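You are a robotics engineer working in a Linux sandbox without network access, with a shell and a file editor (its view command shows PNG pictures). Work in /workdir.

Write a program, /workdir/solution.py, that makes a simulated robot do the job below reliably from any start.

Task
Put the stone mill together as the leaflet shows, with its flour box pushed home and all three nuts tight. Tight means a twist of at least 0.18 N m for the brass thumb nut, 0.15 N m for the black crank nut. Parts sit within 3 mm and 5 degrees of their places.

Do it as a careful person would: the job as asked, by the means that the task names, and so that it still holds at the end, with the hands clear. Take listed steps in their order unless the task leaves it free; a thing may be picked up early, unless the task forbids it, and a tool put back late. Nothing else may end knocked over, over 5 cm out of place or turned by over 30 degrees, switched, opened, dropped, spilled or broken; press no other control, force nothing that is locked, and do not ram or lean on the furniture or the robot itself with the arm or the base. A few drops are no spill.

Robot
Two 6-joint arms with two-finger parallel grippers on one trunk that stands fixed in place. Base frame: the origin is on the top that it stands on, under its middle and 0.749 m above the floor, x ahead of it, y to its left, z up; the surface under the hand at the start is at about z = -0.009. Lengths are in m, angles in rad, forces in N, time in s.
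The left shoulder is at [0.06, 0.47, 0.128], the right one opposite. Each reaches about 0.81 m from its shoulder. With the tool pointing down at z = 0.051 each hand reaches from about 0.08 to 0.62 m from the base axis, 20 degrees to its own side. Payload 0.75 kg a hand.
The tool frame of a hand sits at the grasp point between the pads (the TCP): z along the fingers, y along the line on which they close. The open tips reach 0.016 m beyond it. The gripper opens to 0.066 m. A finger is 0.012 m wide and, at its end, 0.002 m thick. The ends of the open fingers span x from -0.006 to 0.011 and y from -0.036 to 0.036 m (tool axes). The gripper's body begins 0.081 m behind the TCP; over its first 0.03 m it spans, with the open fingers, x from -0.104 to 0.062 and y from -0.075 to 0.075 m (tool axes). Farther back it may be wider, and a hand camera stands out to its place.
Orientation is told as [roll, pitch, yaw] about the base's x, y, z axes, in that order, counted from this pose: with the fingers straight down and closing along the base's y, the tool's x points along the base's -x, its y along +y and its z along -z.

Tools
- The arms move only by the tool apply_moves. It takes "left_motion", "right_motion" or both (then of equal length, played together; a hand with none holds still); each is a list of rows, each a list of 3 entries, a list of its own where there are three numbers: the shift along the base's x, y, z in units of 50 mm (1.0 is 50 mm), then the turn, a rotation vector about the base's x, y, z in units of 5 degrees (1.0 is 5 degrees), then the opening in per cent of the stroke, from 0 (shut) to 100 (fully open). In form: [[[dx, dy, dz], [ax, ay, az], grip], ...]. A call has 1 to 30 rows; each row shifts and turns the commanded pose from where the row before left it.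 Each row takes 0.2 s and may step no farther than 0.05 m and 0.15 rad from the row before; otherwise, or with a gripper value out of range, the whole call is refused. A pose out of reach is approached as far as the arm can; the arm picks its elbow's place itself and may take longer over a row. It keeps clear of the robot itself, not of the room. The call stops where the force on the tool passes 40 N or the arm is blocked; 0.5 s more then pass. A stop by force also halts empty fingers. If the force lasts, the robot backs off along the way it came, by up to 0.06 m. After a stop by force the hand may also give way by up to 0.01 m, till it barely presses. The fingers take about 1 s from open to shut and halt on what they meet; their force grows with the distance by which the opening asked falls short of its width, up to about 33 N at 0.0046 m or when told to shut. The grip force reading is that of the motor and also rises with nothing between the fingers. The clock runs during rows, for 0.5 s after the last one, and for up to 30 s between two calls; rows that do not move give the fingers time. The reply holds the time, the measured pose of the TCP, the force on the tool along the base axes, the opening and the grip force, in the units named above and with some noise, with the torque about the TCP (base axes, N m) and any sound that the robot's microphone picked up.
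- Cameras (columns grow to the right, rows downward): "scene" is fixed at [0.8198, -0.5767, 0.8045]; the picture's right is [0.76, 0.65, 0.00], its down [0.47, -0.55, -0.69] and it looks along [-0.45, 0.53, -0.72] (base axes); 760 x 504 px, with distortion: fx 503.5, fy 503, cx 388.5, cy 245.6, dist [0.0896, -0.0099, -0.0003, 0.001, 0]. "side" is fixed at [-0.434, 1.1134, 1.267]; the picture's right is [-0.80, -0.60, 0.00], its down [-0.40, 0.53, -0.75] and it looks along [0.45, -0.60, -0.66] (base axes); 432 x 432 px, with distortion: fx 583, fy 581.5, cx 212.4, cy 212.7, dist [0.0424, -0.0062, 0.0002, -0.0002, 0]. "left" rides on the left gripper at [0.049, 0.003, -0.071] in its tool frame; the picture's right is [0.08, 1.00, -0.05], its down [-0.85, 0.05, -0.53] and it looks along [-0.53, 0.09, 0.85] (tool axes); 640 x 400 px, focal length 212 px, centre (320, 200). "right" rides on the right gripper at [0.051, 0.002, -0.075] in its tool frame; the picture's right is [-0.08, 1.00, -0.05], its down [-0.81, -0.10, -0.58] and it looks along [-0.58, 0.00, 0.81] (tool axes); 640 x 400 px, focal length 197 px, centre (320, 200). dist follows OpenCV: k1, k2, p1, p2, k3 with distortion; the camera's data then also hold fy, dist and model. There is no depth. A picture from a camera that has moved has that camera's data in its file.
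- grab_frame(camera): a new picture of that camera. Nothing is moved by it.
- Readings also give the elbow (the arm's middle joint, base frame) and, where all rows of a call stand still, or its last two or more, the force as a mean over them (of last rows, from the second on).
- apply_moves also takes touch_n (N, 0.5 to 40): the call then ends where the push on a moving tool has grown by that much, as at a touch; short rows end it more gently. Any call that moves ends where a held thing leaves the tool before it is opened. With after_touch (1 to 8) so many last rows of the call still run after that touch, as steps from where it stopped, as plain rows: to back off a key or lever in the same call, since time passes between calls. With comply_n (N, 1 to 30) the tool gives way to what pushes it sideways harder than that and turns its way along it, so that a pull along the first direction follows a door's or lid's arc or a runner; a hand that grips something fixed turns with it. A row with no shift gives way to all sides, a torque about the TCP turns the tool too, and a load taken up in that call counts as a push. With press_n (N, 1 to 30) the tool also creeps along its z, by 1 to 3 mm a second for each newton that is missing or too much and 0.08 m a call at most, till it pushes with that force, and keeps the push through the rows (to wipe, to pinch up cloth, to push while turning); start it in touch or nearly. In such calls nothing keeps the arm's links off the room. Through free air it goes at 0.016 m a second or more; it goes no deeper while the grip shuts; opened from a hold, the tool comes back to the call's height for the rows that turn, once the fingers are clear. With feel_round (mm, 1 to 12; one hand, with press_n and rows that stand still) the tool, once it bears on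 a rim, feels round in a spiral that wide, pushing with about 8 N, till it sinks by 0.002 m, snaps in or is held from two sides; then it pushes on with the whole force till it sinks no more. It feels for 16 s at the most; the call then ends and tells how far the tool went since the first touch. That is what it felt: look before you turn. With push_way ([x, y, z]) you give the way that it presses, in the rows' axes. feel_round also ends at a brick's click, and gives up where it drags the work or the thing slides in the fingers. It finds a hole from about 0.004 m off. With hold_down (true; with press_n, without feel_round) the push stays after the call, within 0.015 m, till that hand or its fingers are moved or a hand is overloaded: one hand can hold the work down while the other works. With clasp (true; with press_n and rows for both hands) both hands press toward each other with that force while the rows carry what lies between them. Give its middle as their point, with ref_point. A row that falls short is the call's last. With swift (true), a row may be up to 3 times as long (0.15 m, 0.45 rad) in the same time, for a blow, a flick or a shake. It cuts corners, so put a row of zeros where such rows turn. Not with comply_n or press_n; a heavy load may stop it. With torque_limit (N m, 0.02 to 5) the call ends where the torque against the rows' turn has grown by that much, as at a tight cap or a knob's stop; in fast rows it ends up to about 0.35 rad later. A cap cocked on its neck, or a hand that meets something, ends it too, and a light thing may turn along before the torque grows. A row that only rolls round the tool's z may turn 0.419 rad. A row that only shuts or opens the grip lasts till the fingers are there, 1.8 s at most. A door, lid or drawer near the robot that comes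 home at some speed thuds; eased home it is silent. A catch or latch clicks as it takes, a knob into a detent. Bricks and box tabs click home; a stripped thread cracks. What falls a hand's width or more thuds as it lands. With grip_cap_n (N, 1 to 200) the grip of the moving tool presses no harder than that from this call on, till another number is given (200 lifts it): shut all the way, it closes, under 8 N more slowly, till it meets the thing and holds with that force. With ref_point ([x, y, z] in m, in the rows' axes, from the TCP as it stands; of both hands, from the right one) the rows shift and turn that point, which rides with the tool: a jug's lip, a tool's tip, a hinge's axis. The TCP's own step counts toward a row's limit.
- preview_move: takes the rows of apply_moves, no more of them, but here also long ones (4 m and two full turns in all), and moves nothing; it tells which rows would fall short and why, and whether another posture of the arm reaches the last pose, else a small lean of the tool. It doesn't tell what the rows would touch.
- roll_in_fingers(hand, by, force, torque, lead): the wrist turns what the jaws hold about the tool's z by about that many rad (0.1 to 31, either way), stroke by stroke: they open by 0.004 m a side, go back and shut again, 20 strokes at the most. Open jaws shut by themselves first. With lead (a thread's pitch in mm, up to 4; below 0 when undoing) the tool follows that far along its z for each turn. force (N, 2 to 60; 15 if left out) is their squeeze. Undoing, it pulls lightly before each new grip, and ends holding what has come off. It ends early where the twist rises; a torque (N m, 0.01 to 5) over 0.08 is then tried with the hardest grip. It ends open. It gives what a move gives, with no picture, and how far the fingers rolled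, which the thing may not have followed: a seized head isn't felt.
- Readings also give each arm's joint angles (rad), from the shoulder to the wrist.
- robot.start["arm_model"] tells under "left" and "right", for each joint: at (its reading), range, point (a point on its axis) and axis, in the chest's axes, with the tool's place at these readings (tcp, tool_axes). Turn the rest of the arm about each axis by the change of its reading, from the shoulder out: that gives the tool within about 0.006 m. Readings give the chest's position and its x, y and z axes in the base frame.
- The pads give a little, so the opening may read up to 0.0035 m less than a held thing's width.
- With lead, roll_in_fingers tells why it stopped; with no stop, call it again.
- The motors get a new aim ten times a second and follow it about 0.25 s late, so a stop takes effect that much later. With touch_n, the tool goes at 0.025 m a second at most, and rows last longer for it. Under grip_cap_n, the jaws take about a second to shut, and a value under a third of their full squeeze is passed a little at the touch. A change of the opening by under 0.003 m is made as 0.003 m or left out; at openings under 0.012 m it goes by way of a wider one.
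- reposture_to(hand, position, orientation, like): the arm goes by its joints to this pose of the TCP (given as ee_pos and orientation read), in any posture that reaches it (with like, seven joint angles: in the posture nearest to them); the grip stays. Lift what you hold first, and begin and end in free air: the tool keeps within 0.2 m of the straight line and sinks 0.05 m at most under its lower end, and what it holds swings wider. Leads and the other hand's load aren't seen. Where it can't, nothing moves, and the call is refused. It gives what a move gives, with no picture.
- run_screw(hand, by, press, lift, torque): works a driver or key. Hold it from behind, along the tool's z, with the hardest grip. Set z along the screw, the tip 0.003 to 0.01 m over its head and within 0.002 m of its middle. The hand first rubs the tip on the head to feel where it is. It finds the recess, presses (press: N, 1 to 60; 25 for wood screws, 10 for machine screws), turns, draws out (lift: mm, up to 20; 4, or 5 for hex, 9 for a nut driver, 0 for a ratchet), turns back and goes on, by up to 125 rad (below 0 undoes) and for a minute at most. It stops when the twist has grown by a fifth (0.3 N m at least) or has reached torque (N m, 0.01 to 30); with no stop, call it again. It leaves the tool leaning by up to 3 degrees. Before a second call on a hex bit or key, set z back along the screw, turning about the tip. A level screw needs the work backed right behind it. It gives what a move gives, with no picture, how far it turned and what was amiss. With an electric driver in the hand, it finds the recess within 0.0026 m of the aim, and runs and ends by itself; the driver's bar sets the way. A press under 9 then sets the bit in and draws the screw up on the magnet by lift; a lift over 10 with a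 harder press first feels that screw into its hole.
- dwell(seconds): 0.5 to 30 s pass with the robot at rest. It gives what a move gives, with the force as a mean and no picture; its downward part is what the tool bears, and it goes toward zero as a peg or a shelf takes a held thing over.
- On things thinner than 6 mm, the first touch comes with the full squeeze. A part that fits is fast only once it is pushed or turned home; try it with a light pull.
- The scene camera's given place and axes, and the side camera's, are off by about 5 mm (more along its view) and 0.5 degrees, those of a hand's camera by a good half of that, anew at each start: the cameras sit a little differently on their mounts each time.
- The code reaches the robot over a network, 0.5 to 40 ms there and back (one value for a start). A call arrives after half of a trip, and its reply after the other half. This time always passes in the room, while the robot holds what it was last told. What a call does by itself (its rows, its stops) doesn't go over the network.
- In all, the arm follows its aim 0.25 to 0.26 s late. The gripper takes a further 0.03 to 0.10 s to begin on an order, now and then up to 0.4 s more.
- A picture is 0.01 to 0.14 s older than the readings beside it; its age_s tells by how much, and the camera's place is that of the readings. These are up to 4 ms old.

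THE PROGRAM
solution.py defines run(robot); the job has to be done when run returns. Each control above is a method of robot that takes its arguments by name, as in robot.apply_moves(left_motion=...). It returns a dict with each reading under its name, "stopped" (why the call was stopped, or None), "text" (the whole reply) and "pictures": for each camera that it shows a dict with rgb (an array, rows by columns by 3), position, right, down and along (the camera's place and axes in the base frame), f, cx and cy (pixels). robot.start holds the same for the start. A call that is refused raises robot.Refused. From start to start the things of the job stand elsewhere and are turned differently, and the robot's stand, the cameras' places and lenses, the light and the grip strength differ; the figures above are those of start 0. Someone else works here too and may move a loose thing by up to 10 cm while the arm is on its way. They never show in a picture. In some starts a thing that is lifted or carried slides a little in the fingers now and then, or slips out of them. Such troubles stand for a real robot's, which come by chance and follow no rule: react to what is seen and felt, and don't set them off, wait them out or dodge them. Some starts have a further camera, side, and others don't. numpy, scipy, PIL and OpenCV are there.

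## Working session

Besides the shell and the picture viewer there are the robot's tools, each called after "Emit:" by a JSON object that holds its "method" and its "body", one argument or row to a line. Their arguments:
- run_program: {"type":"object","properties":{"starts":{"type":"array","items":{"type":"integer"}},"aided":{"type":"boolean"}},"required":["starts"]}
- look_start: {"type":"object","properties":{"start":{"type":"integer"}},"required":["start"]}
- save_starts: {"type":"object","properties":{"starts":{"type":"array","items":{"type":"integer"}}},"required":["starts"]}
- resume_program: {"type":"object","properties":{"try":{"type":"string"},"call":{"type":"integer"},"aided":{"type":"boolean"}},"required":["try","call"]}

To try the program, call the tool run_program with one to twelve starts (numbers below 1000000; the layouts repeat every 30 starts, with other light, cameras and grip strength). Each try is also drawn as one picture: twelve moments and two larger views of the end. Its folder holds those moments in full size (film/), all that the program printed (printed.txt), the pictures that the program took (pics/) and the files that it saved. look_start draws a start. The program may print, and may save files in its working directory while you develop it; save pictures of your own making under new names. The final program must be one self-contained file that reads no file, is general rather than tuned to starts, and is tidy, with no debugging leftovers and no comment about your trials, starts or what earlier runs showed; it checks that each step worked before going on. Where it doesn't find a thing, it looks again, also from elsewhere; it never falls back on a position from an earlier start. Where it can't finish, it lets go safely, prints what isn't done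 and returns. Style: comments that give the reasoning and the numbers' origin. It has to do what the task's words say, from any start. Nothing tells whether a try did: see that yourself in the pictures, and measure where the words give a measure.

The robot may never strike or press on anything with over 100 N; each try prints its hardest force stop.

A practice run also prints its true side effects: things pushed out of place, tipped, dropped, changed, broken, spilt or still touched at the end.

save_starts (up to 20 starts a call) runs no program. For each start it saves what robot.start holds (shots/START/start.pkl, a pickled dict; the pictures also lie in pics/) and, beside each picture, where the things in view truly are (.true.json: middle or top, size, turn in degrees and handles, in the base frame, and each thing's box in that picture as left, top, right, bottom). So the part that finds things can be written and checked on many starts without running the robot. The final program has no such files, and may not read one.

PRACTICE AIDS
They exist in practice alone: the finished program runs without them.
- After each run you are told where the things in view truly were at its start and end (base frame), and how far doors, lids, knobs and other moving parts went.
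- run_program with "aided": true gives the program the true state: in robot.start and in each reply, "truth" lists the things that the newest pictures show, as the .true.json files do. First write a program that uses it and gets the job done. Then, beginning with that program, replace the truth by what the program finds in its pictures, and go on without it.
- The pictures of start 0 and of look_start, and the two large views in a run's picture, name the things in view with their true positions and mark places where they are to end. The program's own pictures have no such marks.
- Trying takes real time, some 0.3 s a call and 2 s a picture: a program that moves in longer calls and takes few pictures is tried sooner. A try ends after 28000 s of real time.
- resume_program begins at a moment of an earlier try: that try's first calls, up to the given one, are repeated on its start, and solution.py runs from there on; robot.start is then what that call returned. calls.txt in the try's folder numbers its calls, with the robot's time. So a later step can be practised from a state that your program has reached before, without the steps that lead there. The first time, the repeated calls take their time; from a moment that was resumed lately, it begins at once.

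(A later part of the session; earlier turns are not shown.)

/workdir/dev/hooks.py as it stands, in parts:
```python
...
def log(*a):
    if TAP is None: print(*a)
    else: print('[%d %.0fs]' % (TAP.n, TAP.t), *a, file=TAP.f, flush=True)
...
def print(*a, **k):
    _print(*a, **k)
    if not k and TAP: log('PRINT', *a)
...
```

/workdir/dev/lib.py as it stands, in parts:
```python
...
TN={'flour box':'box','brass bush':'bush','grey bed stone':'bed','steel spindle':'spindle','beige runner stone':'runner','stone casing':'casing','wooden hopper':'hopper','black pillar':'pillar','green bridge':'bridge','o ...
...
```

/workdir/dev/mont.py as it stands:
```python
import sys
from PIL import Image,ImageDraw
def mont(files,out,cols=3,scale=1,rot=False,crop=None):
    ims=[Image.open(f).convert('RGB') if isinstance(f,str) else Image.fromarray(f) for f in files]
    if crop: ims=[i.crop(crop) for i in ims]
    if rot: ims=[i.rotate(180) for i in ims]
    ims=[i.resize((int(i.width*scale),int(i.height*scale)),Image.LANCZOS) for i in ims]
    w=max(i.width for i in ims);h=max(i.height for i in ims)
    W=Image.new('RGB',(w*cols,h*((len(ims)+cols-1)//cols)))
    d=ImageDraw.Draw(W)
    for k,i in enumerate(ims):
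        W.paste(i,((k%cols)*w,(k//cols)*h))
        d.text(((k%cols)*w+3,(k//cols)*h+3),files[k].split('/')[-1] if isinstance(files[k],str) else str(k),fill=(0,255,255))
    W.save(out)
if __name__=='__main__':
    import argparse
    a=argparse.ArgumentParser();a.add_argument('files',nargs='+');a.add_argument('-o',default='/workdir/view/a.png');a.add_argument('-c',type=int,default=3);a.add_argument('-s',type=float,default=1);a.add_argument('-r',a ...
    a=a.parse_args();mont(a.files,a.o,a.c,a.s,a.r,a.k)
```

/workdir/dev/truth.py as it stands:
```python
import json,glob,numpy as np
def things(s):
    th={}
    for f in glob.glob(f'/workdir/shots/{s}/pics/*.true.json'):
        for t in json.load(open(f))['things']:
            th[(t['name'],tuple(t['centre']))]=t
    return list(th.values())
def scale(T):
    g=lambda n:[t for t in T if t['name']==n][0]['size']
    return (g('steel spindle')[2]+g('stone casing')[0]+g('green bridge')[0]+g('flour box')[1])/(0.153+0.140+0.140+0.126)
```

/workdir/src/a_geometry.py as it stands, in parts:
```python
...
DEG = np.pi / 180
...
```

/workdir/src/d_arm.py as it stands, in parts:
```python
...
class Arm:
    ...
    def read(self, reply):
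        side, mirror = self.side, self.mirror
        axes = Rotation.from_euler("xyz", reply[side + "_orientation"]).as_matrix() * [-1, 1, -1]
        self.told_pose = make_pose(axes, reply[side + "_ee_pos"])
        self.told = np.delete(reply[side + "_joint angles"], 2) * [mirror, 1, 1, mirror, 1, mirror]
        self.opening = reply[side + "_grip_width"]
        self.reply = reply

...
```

View /workdir/view/a.png

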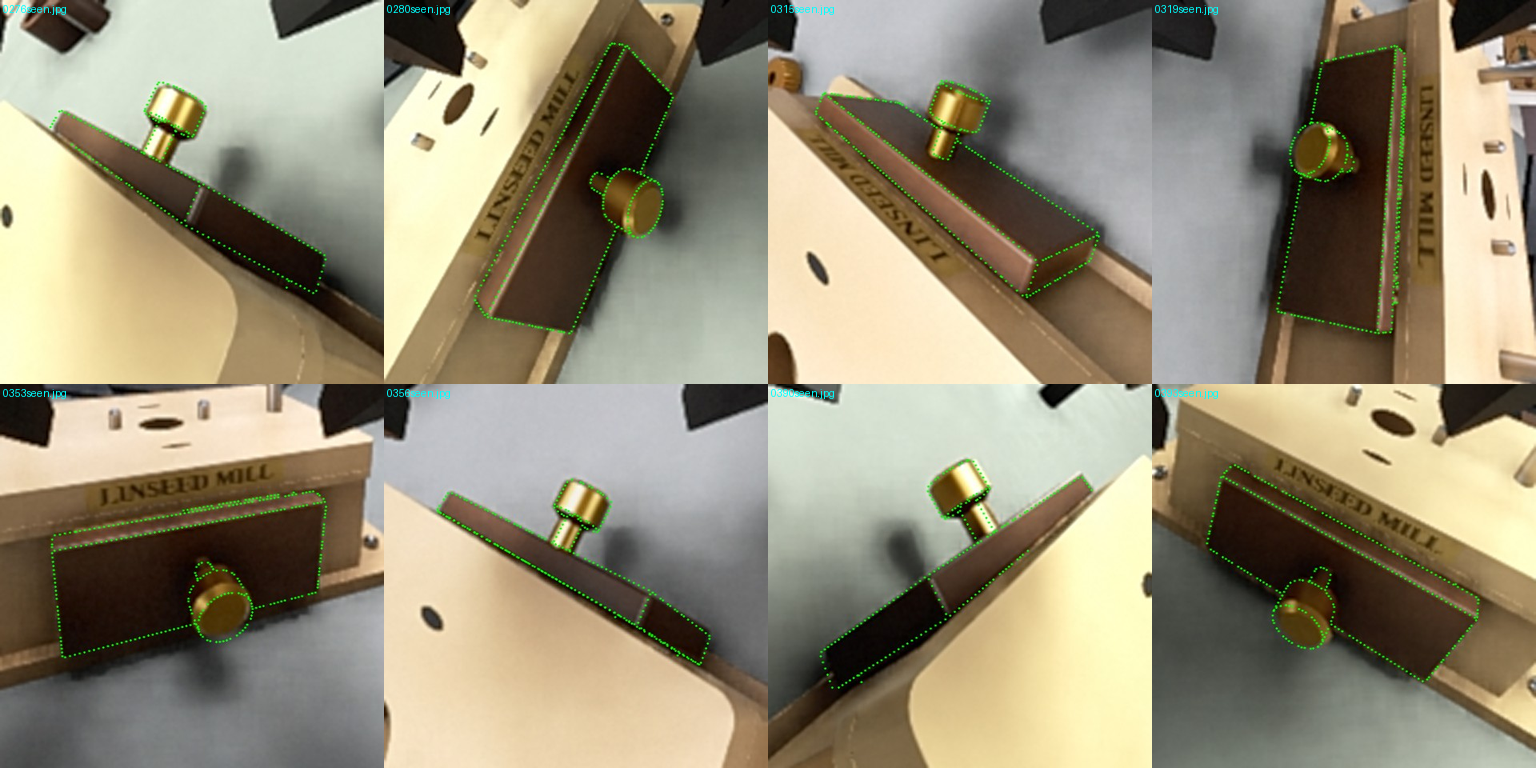

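```bash
cd /workdir && cat dev/lib.py; cat dev/det4.py; cat dev/build.sh; cat dev/ed.py; cat dev/x_job.py; cat dev/x_topple.py
```

```text
import glob,sys,pickle,time
sys.path.insert(0,'/workdir/dev')
for _f in sorted(glob.glob('/workdir/src/*.py')): exec(compile(open(_f).read(),_f,'exec'))
from mont import mont
import truth
np.set_printoptions(precision=2,suppress=True,linewidth=220)
def overlay(view,bodies,others=(),k=3,crop=None,rot=True,pad=12,size=None):
    P=[view.project(view.edges(b,[*others,*[o for o in bodies if o is not b]])[0]) for b in bodies]
    if crop=='auto':
        A=np.vstack(P)
        if len(A)==0: A=np.array([[0,0],view.size])
        c=(A.min(0)+A.max(0))/2;h=min((A.max(0)-A.min(0)).max()/2+pad,199)
        c=np.clip(c,h,view.size-h);crop=(int(c[0]-h),int(c[1]-h),int(c[0]-h)+int(2*h),int(c[1]-h)+int(2*h))
    if crop is None: crop=(0,0,*view.size)
    im=view.picture['rgb'].astype(np.float32)[crop[1]:crop[3],crop[0]:crop[2]]
    if size: k=size/max(im.shape[:2])
    im=cv2.resize(im,None,fx=k,fy=k,interpolation=cv2.INTER_CUBIC).clip(0,255)
    im=(255*(im/255)**0.8).astype(np.uint8)
    for i,p in enumerate(P):
        for u in (p-crop[:2]+0.5)*k-0.5: cv2.circle(im,(int(round(u[0]*8)),int(round(u[1]*8))),6,[(0,255,0),(255,0,255),(0,255,255),(255,255,0)][i%4],-1,cv2.LINE_AA,3)
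    return np.ascontiguousarray(im[::-1,::-1]) if rot and view.size[0]==640 else im
from scipy.spatial import cKDTree
R0=np.diag([-1.,1,-1])
def rpose(r,h): return make_pose(Rotation.from_euler('xyz',r[h+'_orientation']).as_matrix()@R0,r[h+'_ee_pos'])
def coarse(v,b,reach=40,rolls=(-4,-2,0,2,4),zooms=(0.94,0.97,1,1.03,1.06)):
    best=(-1,b.pose)
    ax=unit(b.middle-v.eye)
    for r in rolls:
        for z in zooms:
            P=shift(*v.eye)@nudged(np.eye(4),np.r_[(z-1)*(b.middle-v.eye),ax*r*DEG])@shift(*-v.eye)@b.pose
            for re in (reach,8):
                pts,al=v.edges(b.at(P),gap=5)
                if len(pts)<8: s=-1;break
                S=v.shift_scores(pts,al,re);j,i=np.unravel_index(S.argmax(),S.shape);s=S.max()
                c=pts.mean(0);a=unit(c-v.eye);a2=v.rays(v.project(c)+[i-re,j-re])
                P=shift(*v.eye)@nudged(np.eye(4),np.r_[0,0,0,np.cross(a,a2)])@shift(*-v.eye)@P
            if s>best[0]: best=(s,P)
    return best
def fitdims(fn,D,free,obs,spreads=(3,2,1.5,1,1),sig=3.0,verbose=True):
    """obs: list of dict(views,pose,prior,leeway,scale); fn(D)->Shape"""
    D=dict(D)
    for sp in spreads:
        S=fn(D);pert=[]
        feat=lambda P,T:np.c_[P,3*unit(T)]
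        for k in free:
            S2=fn({**D,k:D[k]+0.02});pert.append((S2,cKDTree(feat(S2.points,S2.tangents))))
        fn(D)
        n=len(free);H=np.eye(n)/sig**2;g=np.zeros(n);sup=[];keep=[]
        for o in obs:
            b=Body('x',S,o['pose'],o.get('scale',1))
            f=fit_pose(o['views'],[b],o['leeway'],spreads=(sp,),prior=o['prior'],others=o.get('others',()));o['pose']=f.pose;b=b.at(f.pose);sup.append(f.support);o['fit']=f
            J=[];W=[];Rr=[]
            for v in o['views']:
                P,A=v.edges(b,o.get('others',()))
                if len(P)<3: continue
                m,w,sl=match_edges(v,P,A,sp);Pl=b.to_shape(P);Al=A@b.pose[:3,:3]
                cols=[]
                for S2,T in pert:
                    i=T.query(feat(Pl,Al))[1];d=S2.points[i]-Pl;t2=unit(S2.tangents[i]);d-=t2*np.sum(d*t2,1)[:,None]
                    d[norm(d)>0.06]=0
                    cols.append(np.sum(sl*(d@b.pose[:3,:3].T*b.scale*MM),1)/0.02)
                J.append(np.c_[np.array(cols).T,sl,np.cross(P-b.pose[:3,3],sl)]);W.append(w);Rr.append(m)
            if not J: continue
            J=np.vstack(J);W=np.concatenate(W)/2.25;Rr=np.concatenate(Rr)
            A=(J.T*W)@J;bb=(J.T*W)@Rr;K=np.diag(1/np.maximum(o['leeway'],1e-6)**2)
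            A[n:,n:]+=K;bb[n:]+=K@step_between(o['pose'],o['prior'])
            X=np.linalg.solve(A[n:,n:],np.c_[A[n:,:n],bb[n:]]);H+=A[:n,:n]-A[:n,n:]@X[:,:n];g+=bb[:n]-A[:n,n:]@X[:,n];keep.append((o,X))
        dx=np.linalg.solve(H,g)
        for o,X in keep:o['pose']=nudged(o['pose'],X[:,n]-X[:,:n]@dx)
        for k,x in zip(free,dx):D[k]=float(D[k]+x)
    if verbose:
        print('support',np.round(np.mean(sup),3),np.round(np.min(sup),3))
        print(', '.join(f'{k}={D[k]:.2f}({s:.2f})' for k,s in zip(free,np.sqrt(np.diag(np.linalg.inv(H))))))
    return D
def fingers0(w=66,m=1.5):
    P=[]
    for s in(-1,1):
        yy=lambda a,b:sorted((s*a,s*b))
        P.append(Prism(oblong(-30-m,24+m,*yy(w/2+7.4-m,w/2+37+m)),-64,16+m,top=oblong(-2.2-m,7.6+m,*yy(w/2-m,w/2+1.5+m))))
    return Shape(P,[],50)
def tips0(w=66):
    P=[]
    for s in(-1,1):
        yy=lambda a,b:sorted((s*a,s*b))
        P.append(Prism(oblong(-19.9,17.75,*yy(w/2+4.74,w/2+24.4)),-35,16,top=oblong(-2.23,7.61,*yy(w/2,w/2+1.53))))
    S=Shape(P,[],0.5);k=S.points[:,2]>-20
    for a in('points','tangents','face_a','face_b','crease'):setattr(S,a,getattr(S,a)[k])
    S.crease[:]=False
    return S
def mount0(pic,r,h):
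    v=View(pic);v.pose=inverse(rpose(r,h))@v.pose
    b=Body('f',tips0(r[h+'_grip_width']*1000),np.eye(4));P,A=v.edges(b);Sx=v.shift_scores(P,A,25);j,i=np.unravel_index(cv2.blur(Sx,(5,5)).argmax(),Sx.shape)
    c=np.array([0,0,0.005]);a2=v.rays(v.project(c)+[i-25,j-25]);t=v.eye+a2*norm(c-v.eye)-c
    f=fit_pose([v],[b.at(shift(*t))],[.003]*3+[.005]*3,spreads=(8,6,4,3,2,1),prior=np.eye(4))
    return inverse(f.pose)@v.pose,v.pose,f.support
import json
from PIL import Image
def load_pic(run,n,cam):
    calls=[int(l.split()[0]) for l in open(f'{run}/calls.txt') if 'grab' in l]
    fs=sorted([x for x in glob.glob(f'{run}/pics/*.png') if '/000_' not in x],key=lambda x:int(x.split('/')[-1].split('_')[0]))
    f=fs[calls.index(n)-len(calls)];assert cam in f.split('/')[-1],(f,cam)
    p=json.load(open(f[:-3]+'json'));p['rgb']=np.array(Image.open(f).convert('RGB'));return p
class Fake:
    def __init__(s,n): s.start=pickle.load(open(f'/workdir/shots/{n%30}/start.pkl','rb'))
def set_arm(a,q,w=0.066):
    a.told=np.array(q,float);a.told_pose=a.forward(a.told);a.opening=w
TN={'flour box':'box','brass bush':'bush','grey bed stone':'bed','steel spindle':'spindle','beige runner stone':'runner','stone casing':'casing','wooden hopper':'hopper','black pillar':'pillar','green bridge':'bridge','orange crank':'crank','brass thumb nut':'thumb nut','black crank nut':'crank nut','spindle block':'block'}
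def true_bodies(T,sc):
    out=[]
    for t in T:
        P=shift(*t['centre'][:2],t['foot_top_z'][0])@turn(2,t['yaw']*DEG)
        if t['name']=='leaflet': out.append(Body('leaflet',LEAFLET,P,t['size'][0]/.420))
        elif t['name'] in TN:
            n=TN[t['name']];S=SHAPES[n]
            if n in('casing','bridge','box','bed'):P=P@turn(2,np.pi/2)
            out.append(Body(n,S,P@shift(*(-S.middle[:2]*sc*MM)),sc))
    return out
def layout(cls,s):
    J=cls(Fake(s));T=truth.things(s);J.scale=truth.scale(T)*1.031;J.loose=true_bodies(T,J.scale);J.table=min(b.pose[2,3] for b in J.loose)
    P=pickle.load(open('/workdir/dev/mills.pkl','rb'))[s];P=(P[0] if isinstance(P,(tuple,list)) else P).copy();P[2,3]=J.table
    h=[heading(b.pose)+np.pi/2 for b in J.loose if b.name=='leaflet']
    if np.cos(heading(P)-(h[0] if h else 0))<0 and s not in(20,):P=P@turn(2,np.pi)
    J.mill=[Body('base',BASE,P,J.scale)]
    for a in J.arms:set_arm(a,[0,-.55,1.7,0,1.7,0])
    return J
ALL={**SHAPES,'base':BASE,'leaflet':LEAFLET}
def body(b): return Body(b[0],ALL[b[0]],b[1],b[2])
def logged_view(r,v): return View(load_pic(r,v['n'],v['side']),v['pose'],[Body('g',gripper_shape(round(v['opening']*1000)),v['tool'])])
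class Up(pickle.Unpickler):
    def persistent_load(s,k): return None if k=='tap' else SEATS[k] if isinstance(k,int) else {**globals(),**SHAPES}[k]
class Rec:
    """a recorded survey run"""
    def __init__(s,r,cls=None):
        s.r=r;s.views,_=pickle.load(open(r+'/log.pkl','rb'));s.extra=pickle.load(open(r+'/extra.pkl','rb'));s.n=int(r.split('start')[1])
        cls=cls or Surveyor;J=s.J=cls.__new__(cls);J.__dict__.update(Up(open(sorted(glob.glob(r+'/state_*.pkl'),key=lambda f:int(f.split('_')[-1][:-4]))[0],'rb')).load())
        s.truth=true_bodies(s.extra['truth'],J.scale)
    def view(s,v,pose=None):
        V=logged_view(s.r,v);V.n=v['n']
        if pose is not None: V.blockers[0].pose=pose@inverse(V.pose)@V.blockers[0].pose;V.pose=pose
        o=s.J.arms[v['side']=='left'];sh,el,t=o.frames(v['other'][0])
        V.blockers+=[Body('g',gripper_shape(round(v['other'][1]*1000)),t),Body('f',LINK,el),Body('u',LINK,sh@turn(1,.2))]
        return V
    def survey(s):
        D={v['n']:v for v in s.views};return [s.view(D[n],P) for n,P in s.extra['views']]
    def fixed(s): return [View(load_pic(s.r,n,c)) for n,c in zip(s.extra['fixed'],('scene','side'))]
# replay identify() on a logged run: det4.py run n0 n1 [names]
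exec(open('/workdir/dev/lib.py').read())
def replay(r,n0,n1,state=0):
    V,M=pickle.load(open(r+'/log.pkl','rb'))
    J=Job.__new__(Job);J.__dict__.update(Up(open(sorted(glob.glob(r+'/state_*.pkl'),key=lambda f:int(f.split('_')[-1][:-4]))[state],'rb')).load())
    R=Rec.__new__(Rec);R.r=r;R.J=J;V=[v for v in V if n0<=v['n']<=n1]
    J.loose=[body(b) for b in V[-1]['loose']];J.mill=[body(b) for b in V[-1]['mill'] if b[0]!='x'];out=[]
    for v in V:
        a=J.arms[v['side']=='right'];w=R.view(v,a.corrected(v['told'],v['told_pose'],a.errors)@a.mount if v['n']<110 else None)
        if v['n']<110 and J.anchor(w) is None: continue
        out.append(w)
    return J,out
if __name__=='__main__':
    r='runs/'+sys.argv[1];J,views=replay(r,int(sys.argv[2]),int(sys.argv[3]));T=true_bodies(truth.things(int(r.split('start')[1])%30),J.scale)
    L=J.carve(views);g=table_grid(CELL,J.table)
    for t in T:
        if t.name in('spindle','leaflet'):continue
        m=laid_down(t.name,J.scale);pl=likely_places(L[MATERIALS.get(t.name,0)],m)
        rank=[k for k,i in enumerate(pl) if norm(g[i][:2]-t.middle[:2])<.018]
        print(t.name,'rank',rank[:1],'of',len(pl),'score %.2f'%J.match(m.at(shift(*t.middle[:2],J.table)@m.pose),views,.015))
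    mont([np.uint8(255*np.sqrt(np.dstack([L[0,k],L[1,k],L[3,k]])))[90:380,100:500][::-1,::-1].repeat(2,0).repeat(2,1) for k in (0,)],'view/a.png',1)
#!/bin/bash
# build.sh [dev file]: without argument the final program
cd /workdir
if [ -z "$1" ]; then cat src/*.py > solution.py; else cat src/*.py dev/hooks.py "$@" > solution.py; fi
python -c "import solution"
def sub(f,a,b):
    f='/workdir/'+f;s=open(f).read(); assert s.count(a)==1,(f,a,s.count(a)); open(f,'w').write(s.replace(a,b))
def between(f,a,b,new):
    f='/workdir/'+f;s=open(f).read(); assert s.count(a)==1,(f,a,s.count(a)); i=s.index(a); j=s.index(b,i+1) if b else len(s); open(f,'w').write(s[:i]+new+s[j:])
LIMIT = 9000
def run(robot): dev_run(robot, lambda tap: Job(tap).work())
LIMIT = 4800
def lay(J, name, axes, drop=0):
    """dev test of the recovery: put a part down on another face, then lose it"""
    part = J.named(name); F = J.free_places(part, True); F = F[::18]; F = F[np.argsort(norm(np.abs(F[:, :2, 3]) - [.3, .2]) + .3 * norm(F[:, :3, 3] - part.middle))[:1]]
    c = part.at(F[0]).middle
    G = shift(*c[:2], J.table + drop) @ turn(2, np.arange(0, 360, 30) * DEG) @ laid_down(name, J.scale, axes).pose
    G = np.concatenate([alike(name, g)[::2] for g in G])
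    global upside_down
    old, upside_down = upside_down, lambda p: lean(axes) > 2.5
    plan = J.plan(part, G, .045 * UP); upside_down = old
    log('LAY', name, plan.cost)
    if plan.arm: J.take(part, plan); J.set_down(plan.arm, plan.goal)
def topple(J, todo):
    for name, steps, drop, fix in todo:
        try:
            for axes in steps: lay(J, name, axes, drop)
            part = J.loose.pop(); J.lost.append(part)
            for _ in range(5):
                try:
                    J.recover(SEATS[0]); part = J.loose[-1]
                    if not fix or lean(part.pose) < .3 or not J.shift_aside(part): break
                except Trouble as t:
                    log('TOPPLE trouble', t); isinstance(t, Moved) and J.miss(t.part)
            J.look(J.nearest(part.middle)); log('TOPPLED', name, true_now(name))
        except Exception: log('TOPPLE crash', traceback.format_exc())
TEST = {'124': [('bush', [SIDE], .01, 0), ('pillar', [SIDE], .01, 0), ('crank', [TOPPLED['crank'][0]], 0, 1), ('spindle', [SIDE], .005, 0)],
        '129': [('thumb nut', [SIDE, HEAD], 0, 1), ('crank nut', [SIDE], 0, 1), ('hopper', [TOPPLED['hopper'][0]], 0, 1), ('bush', [SIDE, HEAD], 0, 0)]}
@wrap_method(Job, 'do_step')
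def _(old, s, seat):
    try: old(s, seat)
    except Exception:
        if not s.loose or s.unseen or s.lost or seat.name != 'box' and not (seat.name == 'thumb nut' and len(s.mill) + len(s.todo) > 15): raise
        log('SKIP', traceback.format_exc()); s.withdraw()
        if seat.name == 'box': s.mill.append(Body('x', SHAPES['bush'], shift(5, 5, 0)))
    if seat.name == 'box': topple(s, TEST.get(os.getcwd()[-3:], []))
def run(robot): dev_run(robot, lambda tap: (log(os.getcwd(), {k: v for k, v in os.environ.items() if "THREAD" in k}, cv2.getNumThreads()), Job(tap).work()))
```

```bash
cd /workdir && grep -h "SEEN box" runs/029*/out.log runs/023*/out.log | cut -c1-130; sed -n '/\[193 /,/\[225 /p' runs/029_start200/out.log | grep "to " | cut -c1-150 | head -40
```

```text
[314 662s]  SEEN box 2 0.61 [-49.9  -0.7   8.4  -0.5   0.5  -0.2] [([-23.3, 1.0, 9.2], -89, 0)]
[274 564s]  SEEN box 2 0.66 [-49.5   0.4   7.7   0.3  -1.5  -0.1] [([-19.6, 2.4, 8.4], -90, 1)]
[355 687s]  SEEN box 2 0.62 [-49.8   0.1   8.2   0.6  -1.9   0.3] [([-16.5, 2.6, 9.2], -89, 0)]
[276 577s]  SEEN box 2 0.62 [-49.8   0.4   7.9  -0.   -0.6   0.1] [([-22.5, 1.0, 9.5], -91, 0)]
[267 546s]  SEEN box 2 0.63 [-50.1  -0.6   7.8   0.5   0.4  -0.2] [([-17.7, -2.7, 8.7], -90, 0)]
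[240 522s]  SEEN box 2 0.46 [-53.1  -1.8   5.1  -1.5   3.6  -0.1] [([-22.4, -5.1, 8.9], -91, 1)]
[279 581s]  SEEN box 2 0.55 [-50.6  -0.    6.8  -1.2   1.6  -0.6] [([-22.4, -5.1, 8.9], -91, 1)]
[301 613s]  SEEN box 2 0.66 [-48.9  -1.2   8.1  -0.3  -2.7   0.4] [([-19.7, -3.5, 8.4], -90, 1)]
[237 512s]  SEEN box 2 0.51 [-50.3  -0.1   8.6  -0.4   0.3  -1. ] [([-19.0, 1.6, 10.4], -90, 0)]
[273 591s]  SEEN box 2 0.56 [-50.5   0.2   8.5  -0.1  -0.5   0. ] [([-17.5, 6.5, 6.9], -90, 1)]
[251 553s]  SEEN box 2 0.56 [-48.1  -0.7   8.2  -0.7  -4.2   0.1] [([-19.1, -0.6, 7.8], -90, 0)]
[280 590s]  SEEN box 2 0.57 [-52.4  -0.4  10.4   1.1   0.1   0.4] [([-21.4, -1.5, 9.9], -90, 1)]
[319 643s]  SEEN box 2 0.55 [-51.8  -0.4   9.    0.5  -1.1   0.1] [([-21.4, -1.5, 10.9], -90, 0)]
[356 694s]  SEEN box 2 0.54 [-50.7  -0.5   9.3   0.9  -3.2   0.6] [([-21.4, -1.5, 9.9], -90, 0)]
[393 748s]  SEEN box 2 0.55 [-51.3  -0.2   8.3  -0.2  -0.7  -1.1] [([-21.4, -1.5, 9.9], -90, 1)]
[284 587s]  SEEN box 2 0.60 [-50.   -0.9   8.3  -0.3  -0.4  -0.1] [([-21.4, -0.7, 8.2], -90, 1)]
[287 615s]  SEEN box 2 0.63 [-87.5  -1.4   6.9  -0.9  -1.3   0.5] [([-61.0, 0.6, 6.7], -89, 2)]
[312 652s]  SEEN box 2 0.63 [-87.   -1.9   6.5  -0.8  -1.4   1. ] [([-60.0, 0.5, 6.7], -88, 2)]
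[337 691s]  SEEN box 2 0.64 [-86.3  -2.    6.   -0.4  -1.9   1.3] [([-60.0, 0.5, 6.7], -88, 2)]
[362 729s]  SEEN box 2 0.64 [-86.1  -2.    5.8  -0.3  -2.1   1.4] [([-60.0, 0.5, 5.7], -88, 2)]
[255 531s]  SEEN box 2 0.62 [-85.5   2.    6.3   0.1  -2.5  -1.5] [([-59.2, 1.5, 6.8], -92, 2)]
[279 562s]  SEEN box 2 0.60 [-84.5   1.8   7.9  -0.   -1.4  -1.2] [([-58.2, 1.5, 8.9], -92, 1)]
[303 592s]  SEEN box 2 0.61 [-83.7   1.8   8.5  -0.1  -0.8  -1.8] [([-57.1, 1.4, 11.1], -92, 0)]
[327 625s]  SEEN box 2 0.60 [-82.3   2.3   8.4  -0.2  -1.4  -1.8] [([-55.0, 1.2, 10.0], -92, 1)]
[198 440s]  SEEN box 2 0.64 [-86.   -0.4   6.5  -0.5  -2.1  -0.1] [([-65.9, 2.6, 7.1], -90, 2)]
[223 476s]  SEEN box 2 0.64 [-85.4  -0.1   6.4  -0.6  -1.9  -0.3] [([-64.9, 2.5, 6.1], -90, 2)]
[247 511s]  SEEN box 2 0.63 [-84.6   0.    6.3  -0.1  -1.5  -0.2] [([-64.0, 2.5, 6.1], -90, 2)]
[271 546s]  SEEN box 2 0.62 [-82.7  -0.3   6.3  -0.3  -1.8  -0. ] [([-62.1, 2.4, 7.1], -90, 2)]
[544 1010s]  SEEN box 2 0.65 [-86.5  -1.1   5.6  -0.1  -3.3   0.8] [([-59.7, -4.7, 6.0], -90, 2)]
[567 1045s]  SEEN box 2 0.65 [-85.6  -0.    6.1  -0.1  -2.8  -0. ] [([-58.7, -4.8, 7.1], -91, 2)]
[590 1078s]  SEEN box 2 0.62 [-85.3  -0.7   6.   -0.2  -1.5   0.5] [([-57.6, -4.9, 7.1], -91, 2)]
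[617 1114s]  SEEN box 2 0.63 [-83.   -0.    6.3  -0.3  -1.9  -0.3] [([-55.4, -4.0, 7.1], -92, 2)]
[276 530s]  SEEN box 2 0.54 [-85.1  -0.6   6.3  -0.1  -2.4   0.1] [([-62.1, 1.3, 6.1], -89, 2)]
[300 563s]  SEEN box 2 0.57 [-80.7  -0.2   7.3  -0.4  -2.   -0.6] [([-57.1, 2.0, 8.1], -90, 1)]
[325 601s]  SEEN box 2 0.57 [-79.   -0.3   8.3  -0.1  -1.7  -0.4] [([-55.1, 1.9, 9.1], -90, 1)]
[351 635s]  SEEN box 2 0.57 [-74.5  -1.    7.7  -0.1  -1.6  -0.1] [([-50.1, 1.6, 8.1], -90, 1)]
[377 682s]  SEEN box 2 0.59 [-98.4   0.7   9.7   0.6   0.2  -0.4] [([-66.7, 0.1, 8.7], -90, 1)]
[400 715s]  SEEN box 2 0.55 [-86.6  -0.4  11.3   0.9   0.8   0.8] [([-55.4, -0.7, 8.7], -89, 2)]
[423 748s]  SEEN box 2 0.52 [-78.5  -0.8  11.7   0.8   1.4   1.3] [([-47.2, -1.5, 7.7], -89, 3)]
[445 780s]  SEEN box 2 0.51 [-71.6  -0.8  11.3   0.7   1.3   1.3] [([-40.5, -0.8, 7.7], -89, 3)]
[230 475s]  SEEN box 2 0.59 [-85.6  -0.6   6.3  -0.3  -2.    0.5] [([-53.5, -3.2, 6.8], -89, 2)]
[255 507s]  SEEN box 2 0.59 [-84.7  -0.7   6.5  -0.4  -1.7   0.5] [([-52.6, -3.2, 6.8], -89, 2)]
[282 541s]  SEEN box 2 0.55 [-82.4   0.1   6.3  -0.4  -3.3  -0.5] [([-51.6, -2.3, 6.8], -90, 2)]
[306 572s]  SEEN box 2 0.62 [-75.2  -1.1   7.9   0.2  -0.7   0.7] [([-42.8, -3.4, 8.7], -89, 1)]
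[197 463s]     to [-142.9    8.3] err [-0.   1.  -0.3  0.2  0.1 -0.2] F [ -6. -16.   0.] push 0
[198 465s]     to [-135.5    8.3] err [ 0.2  0.3 -0.7 -0.2  0.2 -0.2] F [ -6. -17.  -0.] push 0
[199 466s]     to [-135.5    8.3] err [-0.4  0.4 -1.2 -0.1 -0.  -0. ] F [ 7. 18. -4.] 
[200 467s]     to [-131.9    8.3] err [ 1.7 -0.2  2.   0.   0.1 -0.1] F [-1. -5. -5.] push 0
[201 468s]     to [-128.9    8.3] err [-4.   4.7  2.2  0.7  0.1  0.1] F [ -4. -14.   3.] push 3
[202 471s]     to [-112.6    8.3] err [ 8.5 -5.8 -0.2 -0.8 -0.2 -0.7] F [ -6. -28.   2.] push 1
[203 472s]     to [-120.1    8.3] err [ 3.5 -0.3 -0.  -0.2 -0.4  0.2] F [13. 16. -3.] push 4
[204 474s]     to [-119.5    8.3] err [ 3.9 -0.5  0.1  0.  -0.2  0. ] F [14. 13. -3.] push 7
[205 475s]     to [-119.8    8.3] err [ 3.7 -0.3  0.1  0.2 -0.2 -0.2] F [16.  3. -4.] push 10
[206 476s]     to [-119.8    8.3] err [ 2.9 -0.1  0.8  0.2 -0.2  0.1] F [14. -1. -5.] push 13
[207 478s]     to [-118.3    8.3] err [ 4.3  1.7  3.7  0.5 -0.4  0.5] F [  5. -35.  -2.] push 16
[209 481s]     to [-115.5    8.3] err [ 6.7  0.5  3.9  0.2 -0.6  0.7] F [3. 9. 2.] push 16
[211 483s]     to [-116.9    8.3] err [ 4.8  2.2  3.4  0.6 -0.4  0.5] F [19. -3.  2.] push 19
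[212 485s]     to [-114.9    8.3] err [ 5.5  2.7  4.4  1.2 -0.1  0.1] F [ 16. -22.   5.] push 22
[214 488s]     to [-112.6    8.3] err [ 7.2  3.4  5.5  1.2 -0.5  1. ] F [ 5. 10.  2.] push 22
[217 492s]     to [-111.1    8.3] err [ 8.2  2.6  5.8  0.9 -0.9  1.9] F [4. 9. 2.] push 22
[220 496s]     to [-112.     8.3] err [ 7.3  3.6  5.4  1.1 -0.6  1.4] F [-0. -0. -1.] push 25
[223 500s]     to [-111.6    8.3] err [ 7.5  4.5  5.5  1.4 -0.6  1.3] F [4. 9. 2.] push 28
[225 502s]     to [-114.1    8.3] err [ 2.7  0.9  2.9  0.3 -0.2 -0. ] F [4. 6. 3.] 
```

```bash
cd /workdir && grep -v "settle" runs/029_start199/out.log | cut -c1-200 | awk '/===== thumb nut/{c++} c==2' | head -36; grep -h "EASE.*nut" runs/029*/out.log | cut -c1-150
```

```text
[850 1554s] ===== thumb nut
[850 1554s] REACH thumb nut left cost 2.9 tilt -20 w 26 [535.   198.     0.38] -> [390.31  82.4  161.19]
[856 1568s]   spot thumb nut sup 0.64 n 115 [ 2.   0.1 -0.8  0.   0.  -0.8] z -0.8 
[859 1570s]   spot thumb nut sup 0.65 n 121 [0.2 0.  0.1 0.  0.  0.4] z -0.7 
[870 1579s]   hold sup 0.86 n 111 [ 0.6  0.  -1.2 -0.3  1.7  0.1] w 24.9
[873 1584s]   anchor [ 0.   0.2  0.3 -0.1 -0.  -0.2]
[873 1584s]   hold sup 0.81 n 113 [ 0.5  0.  -0.9  0.1  0.5  0. ] w 24.9
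[875 1585s]   anchor [-0.2  0.1  0.2  0.  -0.1  0.1]
[875 1585s]   hold sup 0.81 n 114 [ 0.3  0.1 -0.5 -0.1  0.3  0.1] w 24.9
[877 1589s]     to [ -0.  170.7] err [ 1.7  1.   2.3 -0.2 -0.3  0.1] F [ 4. -2.  7.] 
[878 1592s]     to [ -0.  169.1] err [ 2.4  0.2  3.8 -0.5 -0.3  0.3] F [-5.  7.  2.] 
[879 1592s]   anchor [-0.4  0.2  0.2  0.  -0.   0.1]
[879 1592s]   hold sup 0.82 n 115 [ 0.1 -0.2 -0.2  0.4  0.1 -0.2] w 24.9
[879 1592s]  EASE thumb nut True 3 [  1.8  56.7 173.3  -0.4  -0.3 -44.6] [([3.8, 54.8, 170.4], 41, 3), ([0.7, -55.4, 163.3], 137, 0)]
[882 1595s]   anchor [ 0.7 -0.2 -0.1 -0.1  0.  -0.1]
[882 1595s]  SEEN thumb nut 1 0.30 [  2.6  56.2 174.8   0.6   0.2 -44.6] [([-8.0, 32.7, 163.3], 126, 180), ([0.7, -55.4, 163.3], 137, 0)]
[890 1607s]   anchor [-0.5  0.6  0.3  0.1  0.1  0.3]
[890 1607s]   anchor [ 0.  -0.4 -0.3  0.2  0.   0.2]
[890 1607s]  SEEN thumb nut 2 0.18 [ -1.5  56.3 172.1   5.1  -1.2 -45.6] [([-8.0, 32.7, 163.3], 126, 180), ([0.7, -55.4, 163.3], 137, 0)]
[890 1607s] PRINT At the thumb nut: the thumb nut isn't where it was.
[896 1617s]   anchor [-0.2 -0.5 -0.1  0.1  0.   0.3]
[896 1617s]   anchor [-0.7  0.4  0.   0.1  0.   0.1]
[896 1617s]  SEEN thumb nut 2 0.25 [ -1.4  56.4 170.2   0.7  -2.1 -45.4] [([-8.0, 32.7, 163.3], 126, 180), ([0.7, -55.4, 163.3], 137, 0)]
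[912 1645s] IDENT 4 0/1
[971 1741s] IDENT 22 1/1 thumb nut:875^90
[981 1768s] WAYUP thumb nut [-210.    730.     12.87] [-0.64 -0.77  0.  ] [([0.381, 0.06, 0.169], 122.0, 180, [0.161, 0.176]), ([0.384, -0.027, 0.168], 133.0, 0, [0.161, 0.176])]
[981 1768s] REACH thumb nut left cost 3.5 tilt 40 w 26 [-205.26  735.65   12.87] -> [390.31  82.4  161.19]
[986 1784s]   spot thumb nut None [0. 0. 0. 0. 0. 0.] z 12.5 [([0.381, 0.06, 0.169], 122.0, 180, [0.161, 0.176]), ([0.384, -0.027, 0.168], 133.0, 0, [0.161, 0.176])]
[986 1784s] PRINT At the thumb nut: the thumb nut isn't where it was.
[1005 1811s] IDENT 5 1/1 thumb nut:876^90
[1015 1834s] WAYUP thumb nut [-199.    730.     12.87] [-0.17 -0.98  0.  ] [([0.381, 0.06, 0.169], 122.0, 180, [0.161, 0.176]), ([0.384, -0.027, 0.168], 133.0, 0, [0.161, 0.176])]
[1015 1834s] REACH thumb nut left cost 3.4 tilt 50 w 26 [-197.72  737.26   12.87] -> [390.31  82.4  161.19]
[1020 1850s]   spot thumb nut None [0. 0. 0. 0. 0. 0.] z 12.5 [([0.381, 0.06, 0.169], 122.0, 180, [0.161, 0.176]), ([0.384, -0.027, 0.168], 133.0, 0, [0.161, 0.176])]
[1020 1850s] PRINT At the thumb nut: the thumb nut isn't where it was.
[1039 1878s] IDENT 5 1/1 thumb nut:875^90
[1049 1901s] WAYUP thumb nut [-203.    729.     12.87] [-0.34 -0.94  0.  ] [([0.381, 0.06, 0.169], 122.0, 180, [0.161, 0.176]), ([0.384, -0.027, 0.168], 133.0, 0, [0.161, 0.176])]
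[639 1189s]  EASE thumb nut True 3 [  -0.3  -57.9  171.     0.1   -1.8 -105.2] [([0.5, -54.1, 170.5], -91, 0), ([106.7, 42.0, 0.2], -32, 0)]
[730 1366s]  EASE thumb nut True 2 [ -1.2  55.7 169.   -0.1  -0.  -14.9] [([-0.5, -54.1, 166.5], 26, 0), ([0.1, 58.1, 170.5], -45, 0)]
[1004 1794s]  EASE crank nut True 4 [  0.9   1.6 203.5  -0.3  -0.6 -60. ] [([0.8, 3.1, 204.2], -57, 0)]
[716 1300s]  EASE thumb nut True 3 [ -0.  -57.6 172.3  -0.6   1.7  59.9] [([3.0, -54.6, 172.2], 64, 0)]
[826 1534s]  EASE thumb nut True 3 [ -0.4  54.5 171.9  -1.7   1.4  44.8] [([2.2, 57.9, 172.2], -137, 0), ([3.0, -54.6, 165.0], 96, 0)]
[979 1843s]  EASE crank nut True 3 [ -0.1   0.3 202.    0.2   0.1 -45. ] [([2.1, 2.2, 203.2], 129, 0)]
[712 1300s]  EASE thumb nut True 3 [  0.7 -54.  172.5   1.8   0.6 -14.9] [([-3.7, -55.5, 171.9], -104, 0)]
[833 1561s]  EASE thumb nut True 3 [ -0.3  57.9 172.4   2.    0.2  15.1] [([-3.7, -55.5, 164.6], -168, 0), ([-3.2, 56.6, 171.9], -59, 0)]
[1044 1945s]  EASE crank nut True 4 [  0.6   0.4 202.2  -0.3  -0.1 -60.3] [([-2.4, 0.4, 203.6], -61, 0)]
[650 1197s]  EASE thumb nut True 4 [ -1.3 -58.7 172.2   1.4   1.5 120.4] [([2.0, -58.4, 171.0], -30, 0)]
[834 1524s]  EASE thumb nut True 3 [  0.4  56.2 170.4   0.    0.1  29.7] [([2.5, 53.6, 171.0], 131, 0), ([2.0, -58.4, 164.7], 118, 0)]
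[1012 1886s]  EASE crank nut True 4 [  1.1   0.5 202.7  -0.3   0.2 -90.2] [([4.4, -2.1, 204.3], 59, 1)]
[666 1237s]  EASE thumb nut True 4 [   1.   -55.5  170.6   -0.4    1.4 -104.5] [([-3.4, -61.2, 171.0], -78, 0)]
[779 1450s]  EASE thumb nut True 4 [  -0.5   57.8  171.3   -0.7    2.5 -104.9] [([-1.9, 51.5, 171.0], -70, 0), ([-3.4, -61.2, 164.6], 61, 0)]
[932 1744s]  EASE crank nut True 2 [  0.9  -1.  203.8  -0.9  -0.1 179.8] [([-1.1, -5.0, 206.0], 131, 0)]
[713 1284s]  EASE thumb nut True 2 [ -0.3 -54.7 171.9  -0.3  -3.8 -75.3] [([-0.6, -58.3, 169.2], -29, 7)]
[937 1645s]  EASE thumb nut True 3 [ -1.   57.8 171.9   2.2  -1.2  30.5] [([0.4, -59.4, 163.8], -61, 0), ([0.3, 53.3, 170.3], 48, 0)]
[1110 1966s]  EASE crank nut True 3 [   0.8    1.4  205.4    0.8    0.8 -119.9] [([2.0, -2.1, 203.7], 122, 1)]
[647 1157s]  EASE thumb nut True 3 [  0.5 -55.4 172.2  -0.8   0.6  45.1] [([0.9, -53.5, 173.9], 160, 0)]
[767 1423s]  EASE thumb nut True 3 [  0.1  55.7 171.9   0.1  -0.8 -89.7] [([1.2, 58.6, 173.9], -120, 0), ([0.9, -53.5, 165.7], -19, 0)]
[959 1786s]  EASE crank nut True 5 [ -0.7   0.1 203.8  -0.5  -0.2  60.3] [([-0.5, 1.0, 206.8], -60, 1)]
[630 1198s]  EASE thumb nut True 3 [ -0.5 -57.6 172.2  -2.1   0.4  14.9] [([2.9, -49.7, 170.2], -42, 0)]
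[730 1408s]  EASE thumb nut True 3 [  0.3  55.8 170.7   0.1   0.8 150. ] [([2.1, 62.8, 170.2], -3, 0), ([2.9, -49.7, 164.0], -19, 0)]
[872 1742s]  EASE crank nut True 3 [ -1.1   0.2 202.2   0.9  -0.7  74.9] [([2.5, 6.5, 203.5], 110, 0)]
[724 1330s]  EASE thumb nut True 4 [ -0.9 -57.8 170.5   1.2   0.6 134.8] [([0.7, -55.4, 169.4], -34, 0)]
[879 1592s]  EASE thumb nut True 3 [  1.8  56.7 173.3  -0.4  -0.3 -44.6] [([3.8, 54.8, 170.4], 41, 3), ([0.7, -55.4, 163.3], 137, 0)]
```

```bash
cd /workdir && cat > dev/t1.py <<'EOF'
exec(open('/workdir/dev/lib.py').read())
V,M=pickle.load(open('runs/029_start181/log.pkl','rb'))
for v in V:
    if 600<v['n']<840:
        print(v['n'],[(TN[t['name']][:4],t['foot_top_z'],t['tilt'],t['yaw']) for t in v['truth'] if TN.get(t['name']) in('bridge','thumb nut') and t['centre'][2]>.1])
for m in M:
    if 644<m['n']<712 and (m['k'].get('torque_limit') or m['g']>20):
        print(m['n'],len(m['path']),m['k'],m['ok'],'q5 %.0f->%.0f'%(m['q0'][5]/DEG,m['q1'][5]/DEG),'lead',m['l1'][5].round(3),np.round(m['F']),m['T'],m['w'],m['g'])
EOF
python dev/t1.py | cut -c1-220; grep -h "SCREW\|PULL" runs/029_start181/out.log | cut -c1-200
```

```text
602 [('brid', [0.203, 0.216], 1, 89.0)]
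613 [('brid', [0.146, 0.156], 0, 88.0)]
616 [('brid', [0.146, 0.156], 0, 88.0)]
622 [('brid', [0.146, 0.156], 0, 88.0)]
624 [('brid', [0.146, 0.156], 0, 88.0)]
630 [('brid', [0.146, 0.156], 0, 88.0)]
633 [('brid', [0.146, 0.156], 0, 88.0), ('thum', [0.19, 0.206], 1, -93.0)]
635 [('brid', [0.146, 0.156], 0, 88.0), ('thum', [0.171, 0.186], 2, -93.0)]
639 [('brid', [0.146, 0.156], 0, 88.0), ('thum', [0.16, 0.174], 0, -93.0)]
642 [('brid', [0.146, 0.156], 0, 88.0), ('thum', [0.16, 0.174], 0, -93.0)]
646 [('brid', [0.146, 0.156], 0, 88.0), ('thum', [0.16, 0.174], 0, -93.0)]
698 [('brid', [0.146, 0.156], 0, 88.0), ('thum', [0.156, 0.171], 0, 24.0)]
705 [('brid', [0.146, 0.156], 0, 88.0), ('thum', [0.156, 0.171], 0, 24.0)]
708 [('brid', [0.146, 0.156], 0, 88.0), ('thum', [0.156, 0.171], 0, 24.0)]
713 [('brid', [0.146, 0.156], 0, 88.0), ('thum', [0.156, 0.171], 0, 24.0)]
715 [('brid', [0.146, 0.156], 0, 88.0), ('thum', [0.156, 0.171], 0, 24.0)]
722 [('brid', [0.146, 0.156], 0, 88.0), ('thum', [0.156, 0.171], 0, 24.0)]
725 [('brid', [0.146, 0.156], 0, 88.0), ('thum', [0.156, 0.171], 0, 24.0), ('thum', [0.191, 0.206], 1, -47.0)]
727 [('brid', [0.146, 0.156], 0, 88.0), ('thum', [0.156, 0.171], 0, 24.0), ('thum', [0.173, 0.188], 1, -47.0)]
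730 [('brid', [0.146, 0.156], 0, 88.0), ('thum', [0.156, 0.171], 0, 24.0), ('thum', [0.16, 0.174], 0, -47.0)]
733 [('brid', [0.146, 0.156], 0, 88.0), ('thum', [0.156, 0.171], 0, 24.0), ('thum', [0.16, 0.174], 0, -47.0)]
737 [('brid', [0.146, 0.156], 0, 88.0), ('thum', [0.156, 0.171], 0, 24.0), ('thum', [0.16, 0.174], 0, -47.0)]
650 39 {'touching': True, 'torque_limit': 0.5} True q5 -146->145 lead 0.013 [14. 14.  4.] [-0.12, 0.26, 0.09] 0.0249 10.4
658 39 {'touching': True, 'torque_limit': 0.5} True q5 -146->145 lead 0.008 [16. 16.  5.] [-0.09, 0.12, 0.04] 0.0253 10.7
666 39 {'touching': True, 'torque_limit': 0.5} True q5 -146->146 lead 0.005 [13. 14.  3.] [0.19, -0.24, 0.05] 0.0255 10.2
674 39 {'touching': True, 'torque_limit': 0.5} True q5 -146->145 lead 0.009 [15. 15.  4.] [-0.09, 0.18, 0.04] 0.0249 10.6
682 39 {'touching': True, 'torque_limit': 0.5} True q5 -146->145 lead 0.017 [13. 14.  3.] [-0.05, -0.07, 0.13] 0.0257 12.0
689 39 {'touching': True, 'torque_limit': 0.1} False q5 -146->-138 lead 4.951 [9. 9. 9.] [-0.19, 0.3, -0.04] 0.0253 10.9
695 0 {'touching': True, 'rest': 2, 'grip_cap_n': 200} True q5 -147->-146 lead -0.005 [2. 3. 0.] [0.34, -0.16, 0.02] 0.0249 21.8
696 1 {'touching': True} True q5 -146->-143 lead 0.012 [-14. -13. -16.] [0.23, -0.19, 0.12] 0.0246 22.4
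697 1 {'touching': True} True q5 -143->-140 lead 0.021 [-5. -5. -3.] [-0.09, 0.29, 0.36] 0.0246 21.6
[642 1193s] SCREW thumb nut right arc 292.5 tilt 0 [ -0.  -56.  170.3   0.    0.    0. ]
[698 1324s]  PULL [0.09 0.31] [([-0.5, -54.1, 166.5], 26, 0), ([106.7, 42.0, 0.2], -32, 0)] []
[700 1326s]  SCREWED True
[733 1369s] SCREW thumb nut right arc 127.5 tilt 20 [ -0.   56.  168.9   0.    0.    0. ]
[855 1580s]  PULL [ 0.11  0.13  0.16  0.12  0.14 -0.04 -0.01 -0.04 -0.02  0.03 -0.   -0.01 -0.01  0.02 -0.02 -0.   -0.01  0.01 -0.1  -0.06 -0.1  -0.08 -0.07 -0.02] [([-0.5, -54.1, 166.5], 26, 0), ([0.
[869 1593s]  PULL [ 0.05 -0.04  0.03 -0.03 -0.01  0.01 -0.08] [([-0.5, -54.1, 166.5], 26, 0), ([0.1, 58.1, 165.4], 119, 0)] []
[898 1630s]  PULL [-0.06 -0.06 -0.05  0.03 -0.05 -0.11  0.03] [([-0.5, -54.1, 166.5], 26, 0), ([0.1, 58.1, 165.4], -109, 0)] []
[932 1674s]  PULL [ 0.26  0.25  0.19  0.14  0.16  0.08 -0.    0.17  0.3 ] [([-0.5, -54.1, 166.5], 26, 0), ([0.1, 58.1, 164.4], 45, 0)] []
[934 1676s]  SCREWED True
[1017 1813s] SCREW crank nut left arc 90.0 tilt 50 [ -0.   -0.9 204.8   0.    0.    0. ]
[1190 2111s]  PULL [ 0.02  0.03 -0.02 -0.    0.05 -0.02 -0.04] [([-0.2, 1.0, 198.1], -170, 1)] [([3.1, -38.7, 182.8], -85, 2)]
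[1230 2156s]  PULL [0.13 0.09 0.   0.1  0.17 0.27 0.16 0.17 0.22 0.24 0.22 0.19 0.22 0.26 0.13 0.24 0.19 0.2  0.22 0.42] [([1.9, 1.1, 198.1], -42, 1)] [([2.0, -37.7, 184.8], -89, 1)]
[1232 2158s]  SCREWED True
```

```bash
cd /workdir && cat > dev/t1.py <<'EOF'
exec(open('/workdir/dev/lib.py').read())
V,M=pickle.load(open('runs/029_start181/log.pkl','rb'))
last=None
for v in V:
    if 400<v['n']<1000:
        s=[(TN[t['name']][:4],t['foot_top_z'],t['tilt']) for t in v['truth'] if TN.get(t['name']) in('bridge','thumb nut','pillar','casing','hopper','spindle') and t['centre'][2]>.07 and abs(t['centre'][0]-v['mill'][0][1][0,3])<.02]
        if s!=last: print(v['n'],*s)
        last=s
EOF
python dev/t1.py | cut -c1-280 | sed "s/0\.//g; s/[][',]//g" | tail -24
```

```text
461 (spin 049 195 0) (casi 058 101 0)
481 (spin 049 195 0) (casi 058 101 0) (hopp 222 265 0)
483 (spin 049 195 0) (casi 058 101 0) (hopp 11 153 0)
488 (spin 049 195 0) (casi 058 101 0) (hopp 094 136 0)
510 (spin 049 195 0) (casi 058 101 0) (hopp 094 136 0) (pill 189 232 1)
512 (spin 049 195 0) (casi 058 101 0) (hopp 094 136 0) (pill 173 216 0)
523 (spin 049 195 0) (casi 058 101 0) (hopp 094 136 0) (pill 101 144 0)
546 (spin 049 195 0) (casi 058 101 0) (hopp 094 136 0) (pill 187 231 1) (pill 101 144 0)
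548 (spin 049 195 0) (casi 058 101 0) (hopp 094 136 0) (pill 17 214 0) (pill 101 144 0)
560 (spin 049 195 0) (casi 058 101 0) (hopp 094 136 0) (pill 102 146 1) (pill 101 144 0)
569 (spin 049 195 0) (casi 058 101 0) (hopp 094 136 0) (pill 101 144 0) (pill 101 144 0)
600 (spin 049 195 0) (casi 058 101 0) (hopp 094 136 0) (pill 101 144 0) (pill 101 144 0) (brid 22 234 1)
602 (spin 049 195 0) (casi 058 101 0) (hopp 094 136 0) (pill 101 144 0) (pill 101 144 0) (brid 203 216 1)
613 (spin 049 195 0) (casi 058 101 0) (hopp 094 136 0) (pill 101 144 0) (pill 101 144 0) (brid 146 156 0)
633 (spin 049 195 0) (casi 058 101 0) (hopp 094 136 0) (pill 101 144 0) (pill 101 144 0) (brid 146 156 0) (thum 19 206 1)
635 (spin 049 195 0) (casi 058 101 0) (hopp 094 136 0) (pill 101 144 0) (pill 101 144 0) (brid 146 156 0) (thum 171 186 2)
639 (spin 049 195 0) (casi 058 101 0) (hopp 094 136 0) (pill 101 144 0) (pill 101 144 0) (brid 146 156 0) (thum 16 174 0)
698 (spin 049 195 0) (casi 058 101 0) (hopp 094 136 0) (pill 101 144 0) (pill 101 144 0) (brid 146 156 0) (thum 156 171 0)
725 (spin 049 195 0) (casi 058 101 0) (hopp 094 136 0) (pill 101 144 0) (pill 101 144 0) (brid 146 156 0) (thum 156 171 0) (thum 191 206 1)
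727 (spin 049 195 0) (casi 058 101 0) (hopp 094 136 0) (pill 101 144 0) (pill 101 144 0) (brid 146 156 0) (thum 156 171 0) (thum 173 188 1)
730 (spin 049 195 0) (casi 058 101 0) (hopp 094 136 0) (pill 101 144 0) (pill 101 144 0) (brid 146 156 0) (thum 156 171 0) (thum 16 174 0)
855 (spin 049 195 0) (casi 058 101 0) (hopp 094 136 0) (pill 101 144 0) (pill 101 144 0) (brid 144 154 0) (thum 156 17 0) (thum 155 17 0)
898 (spin 049 195 0) (casi 058 101 0) (hopp 094 136 0) (pill 101 144 0) (pill 101 144 0) (brid 144 154 0) (thum 156 17 0) (thum 155 169 0)
932 (spin 049 195 0) (casi 058 101 0) (hopp 094 136 0) (pill 101 144 0) (pill 101 144 0) (brid 144 154 0) (thum 156 17 0) (thum 154 169 0)
```

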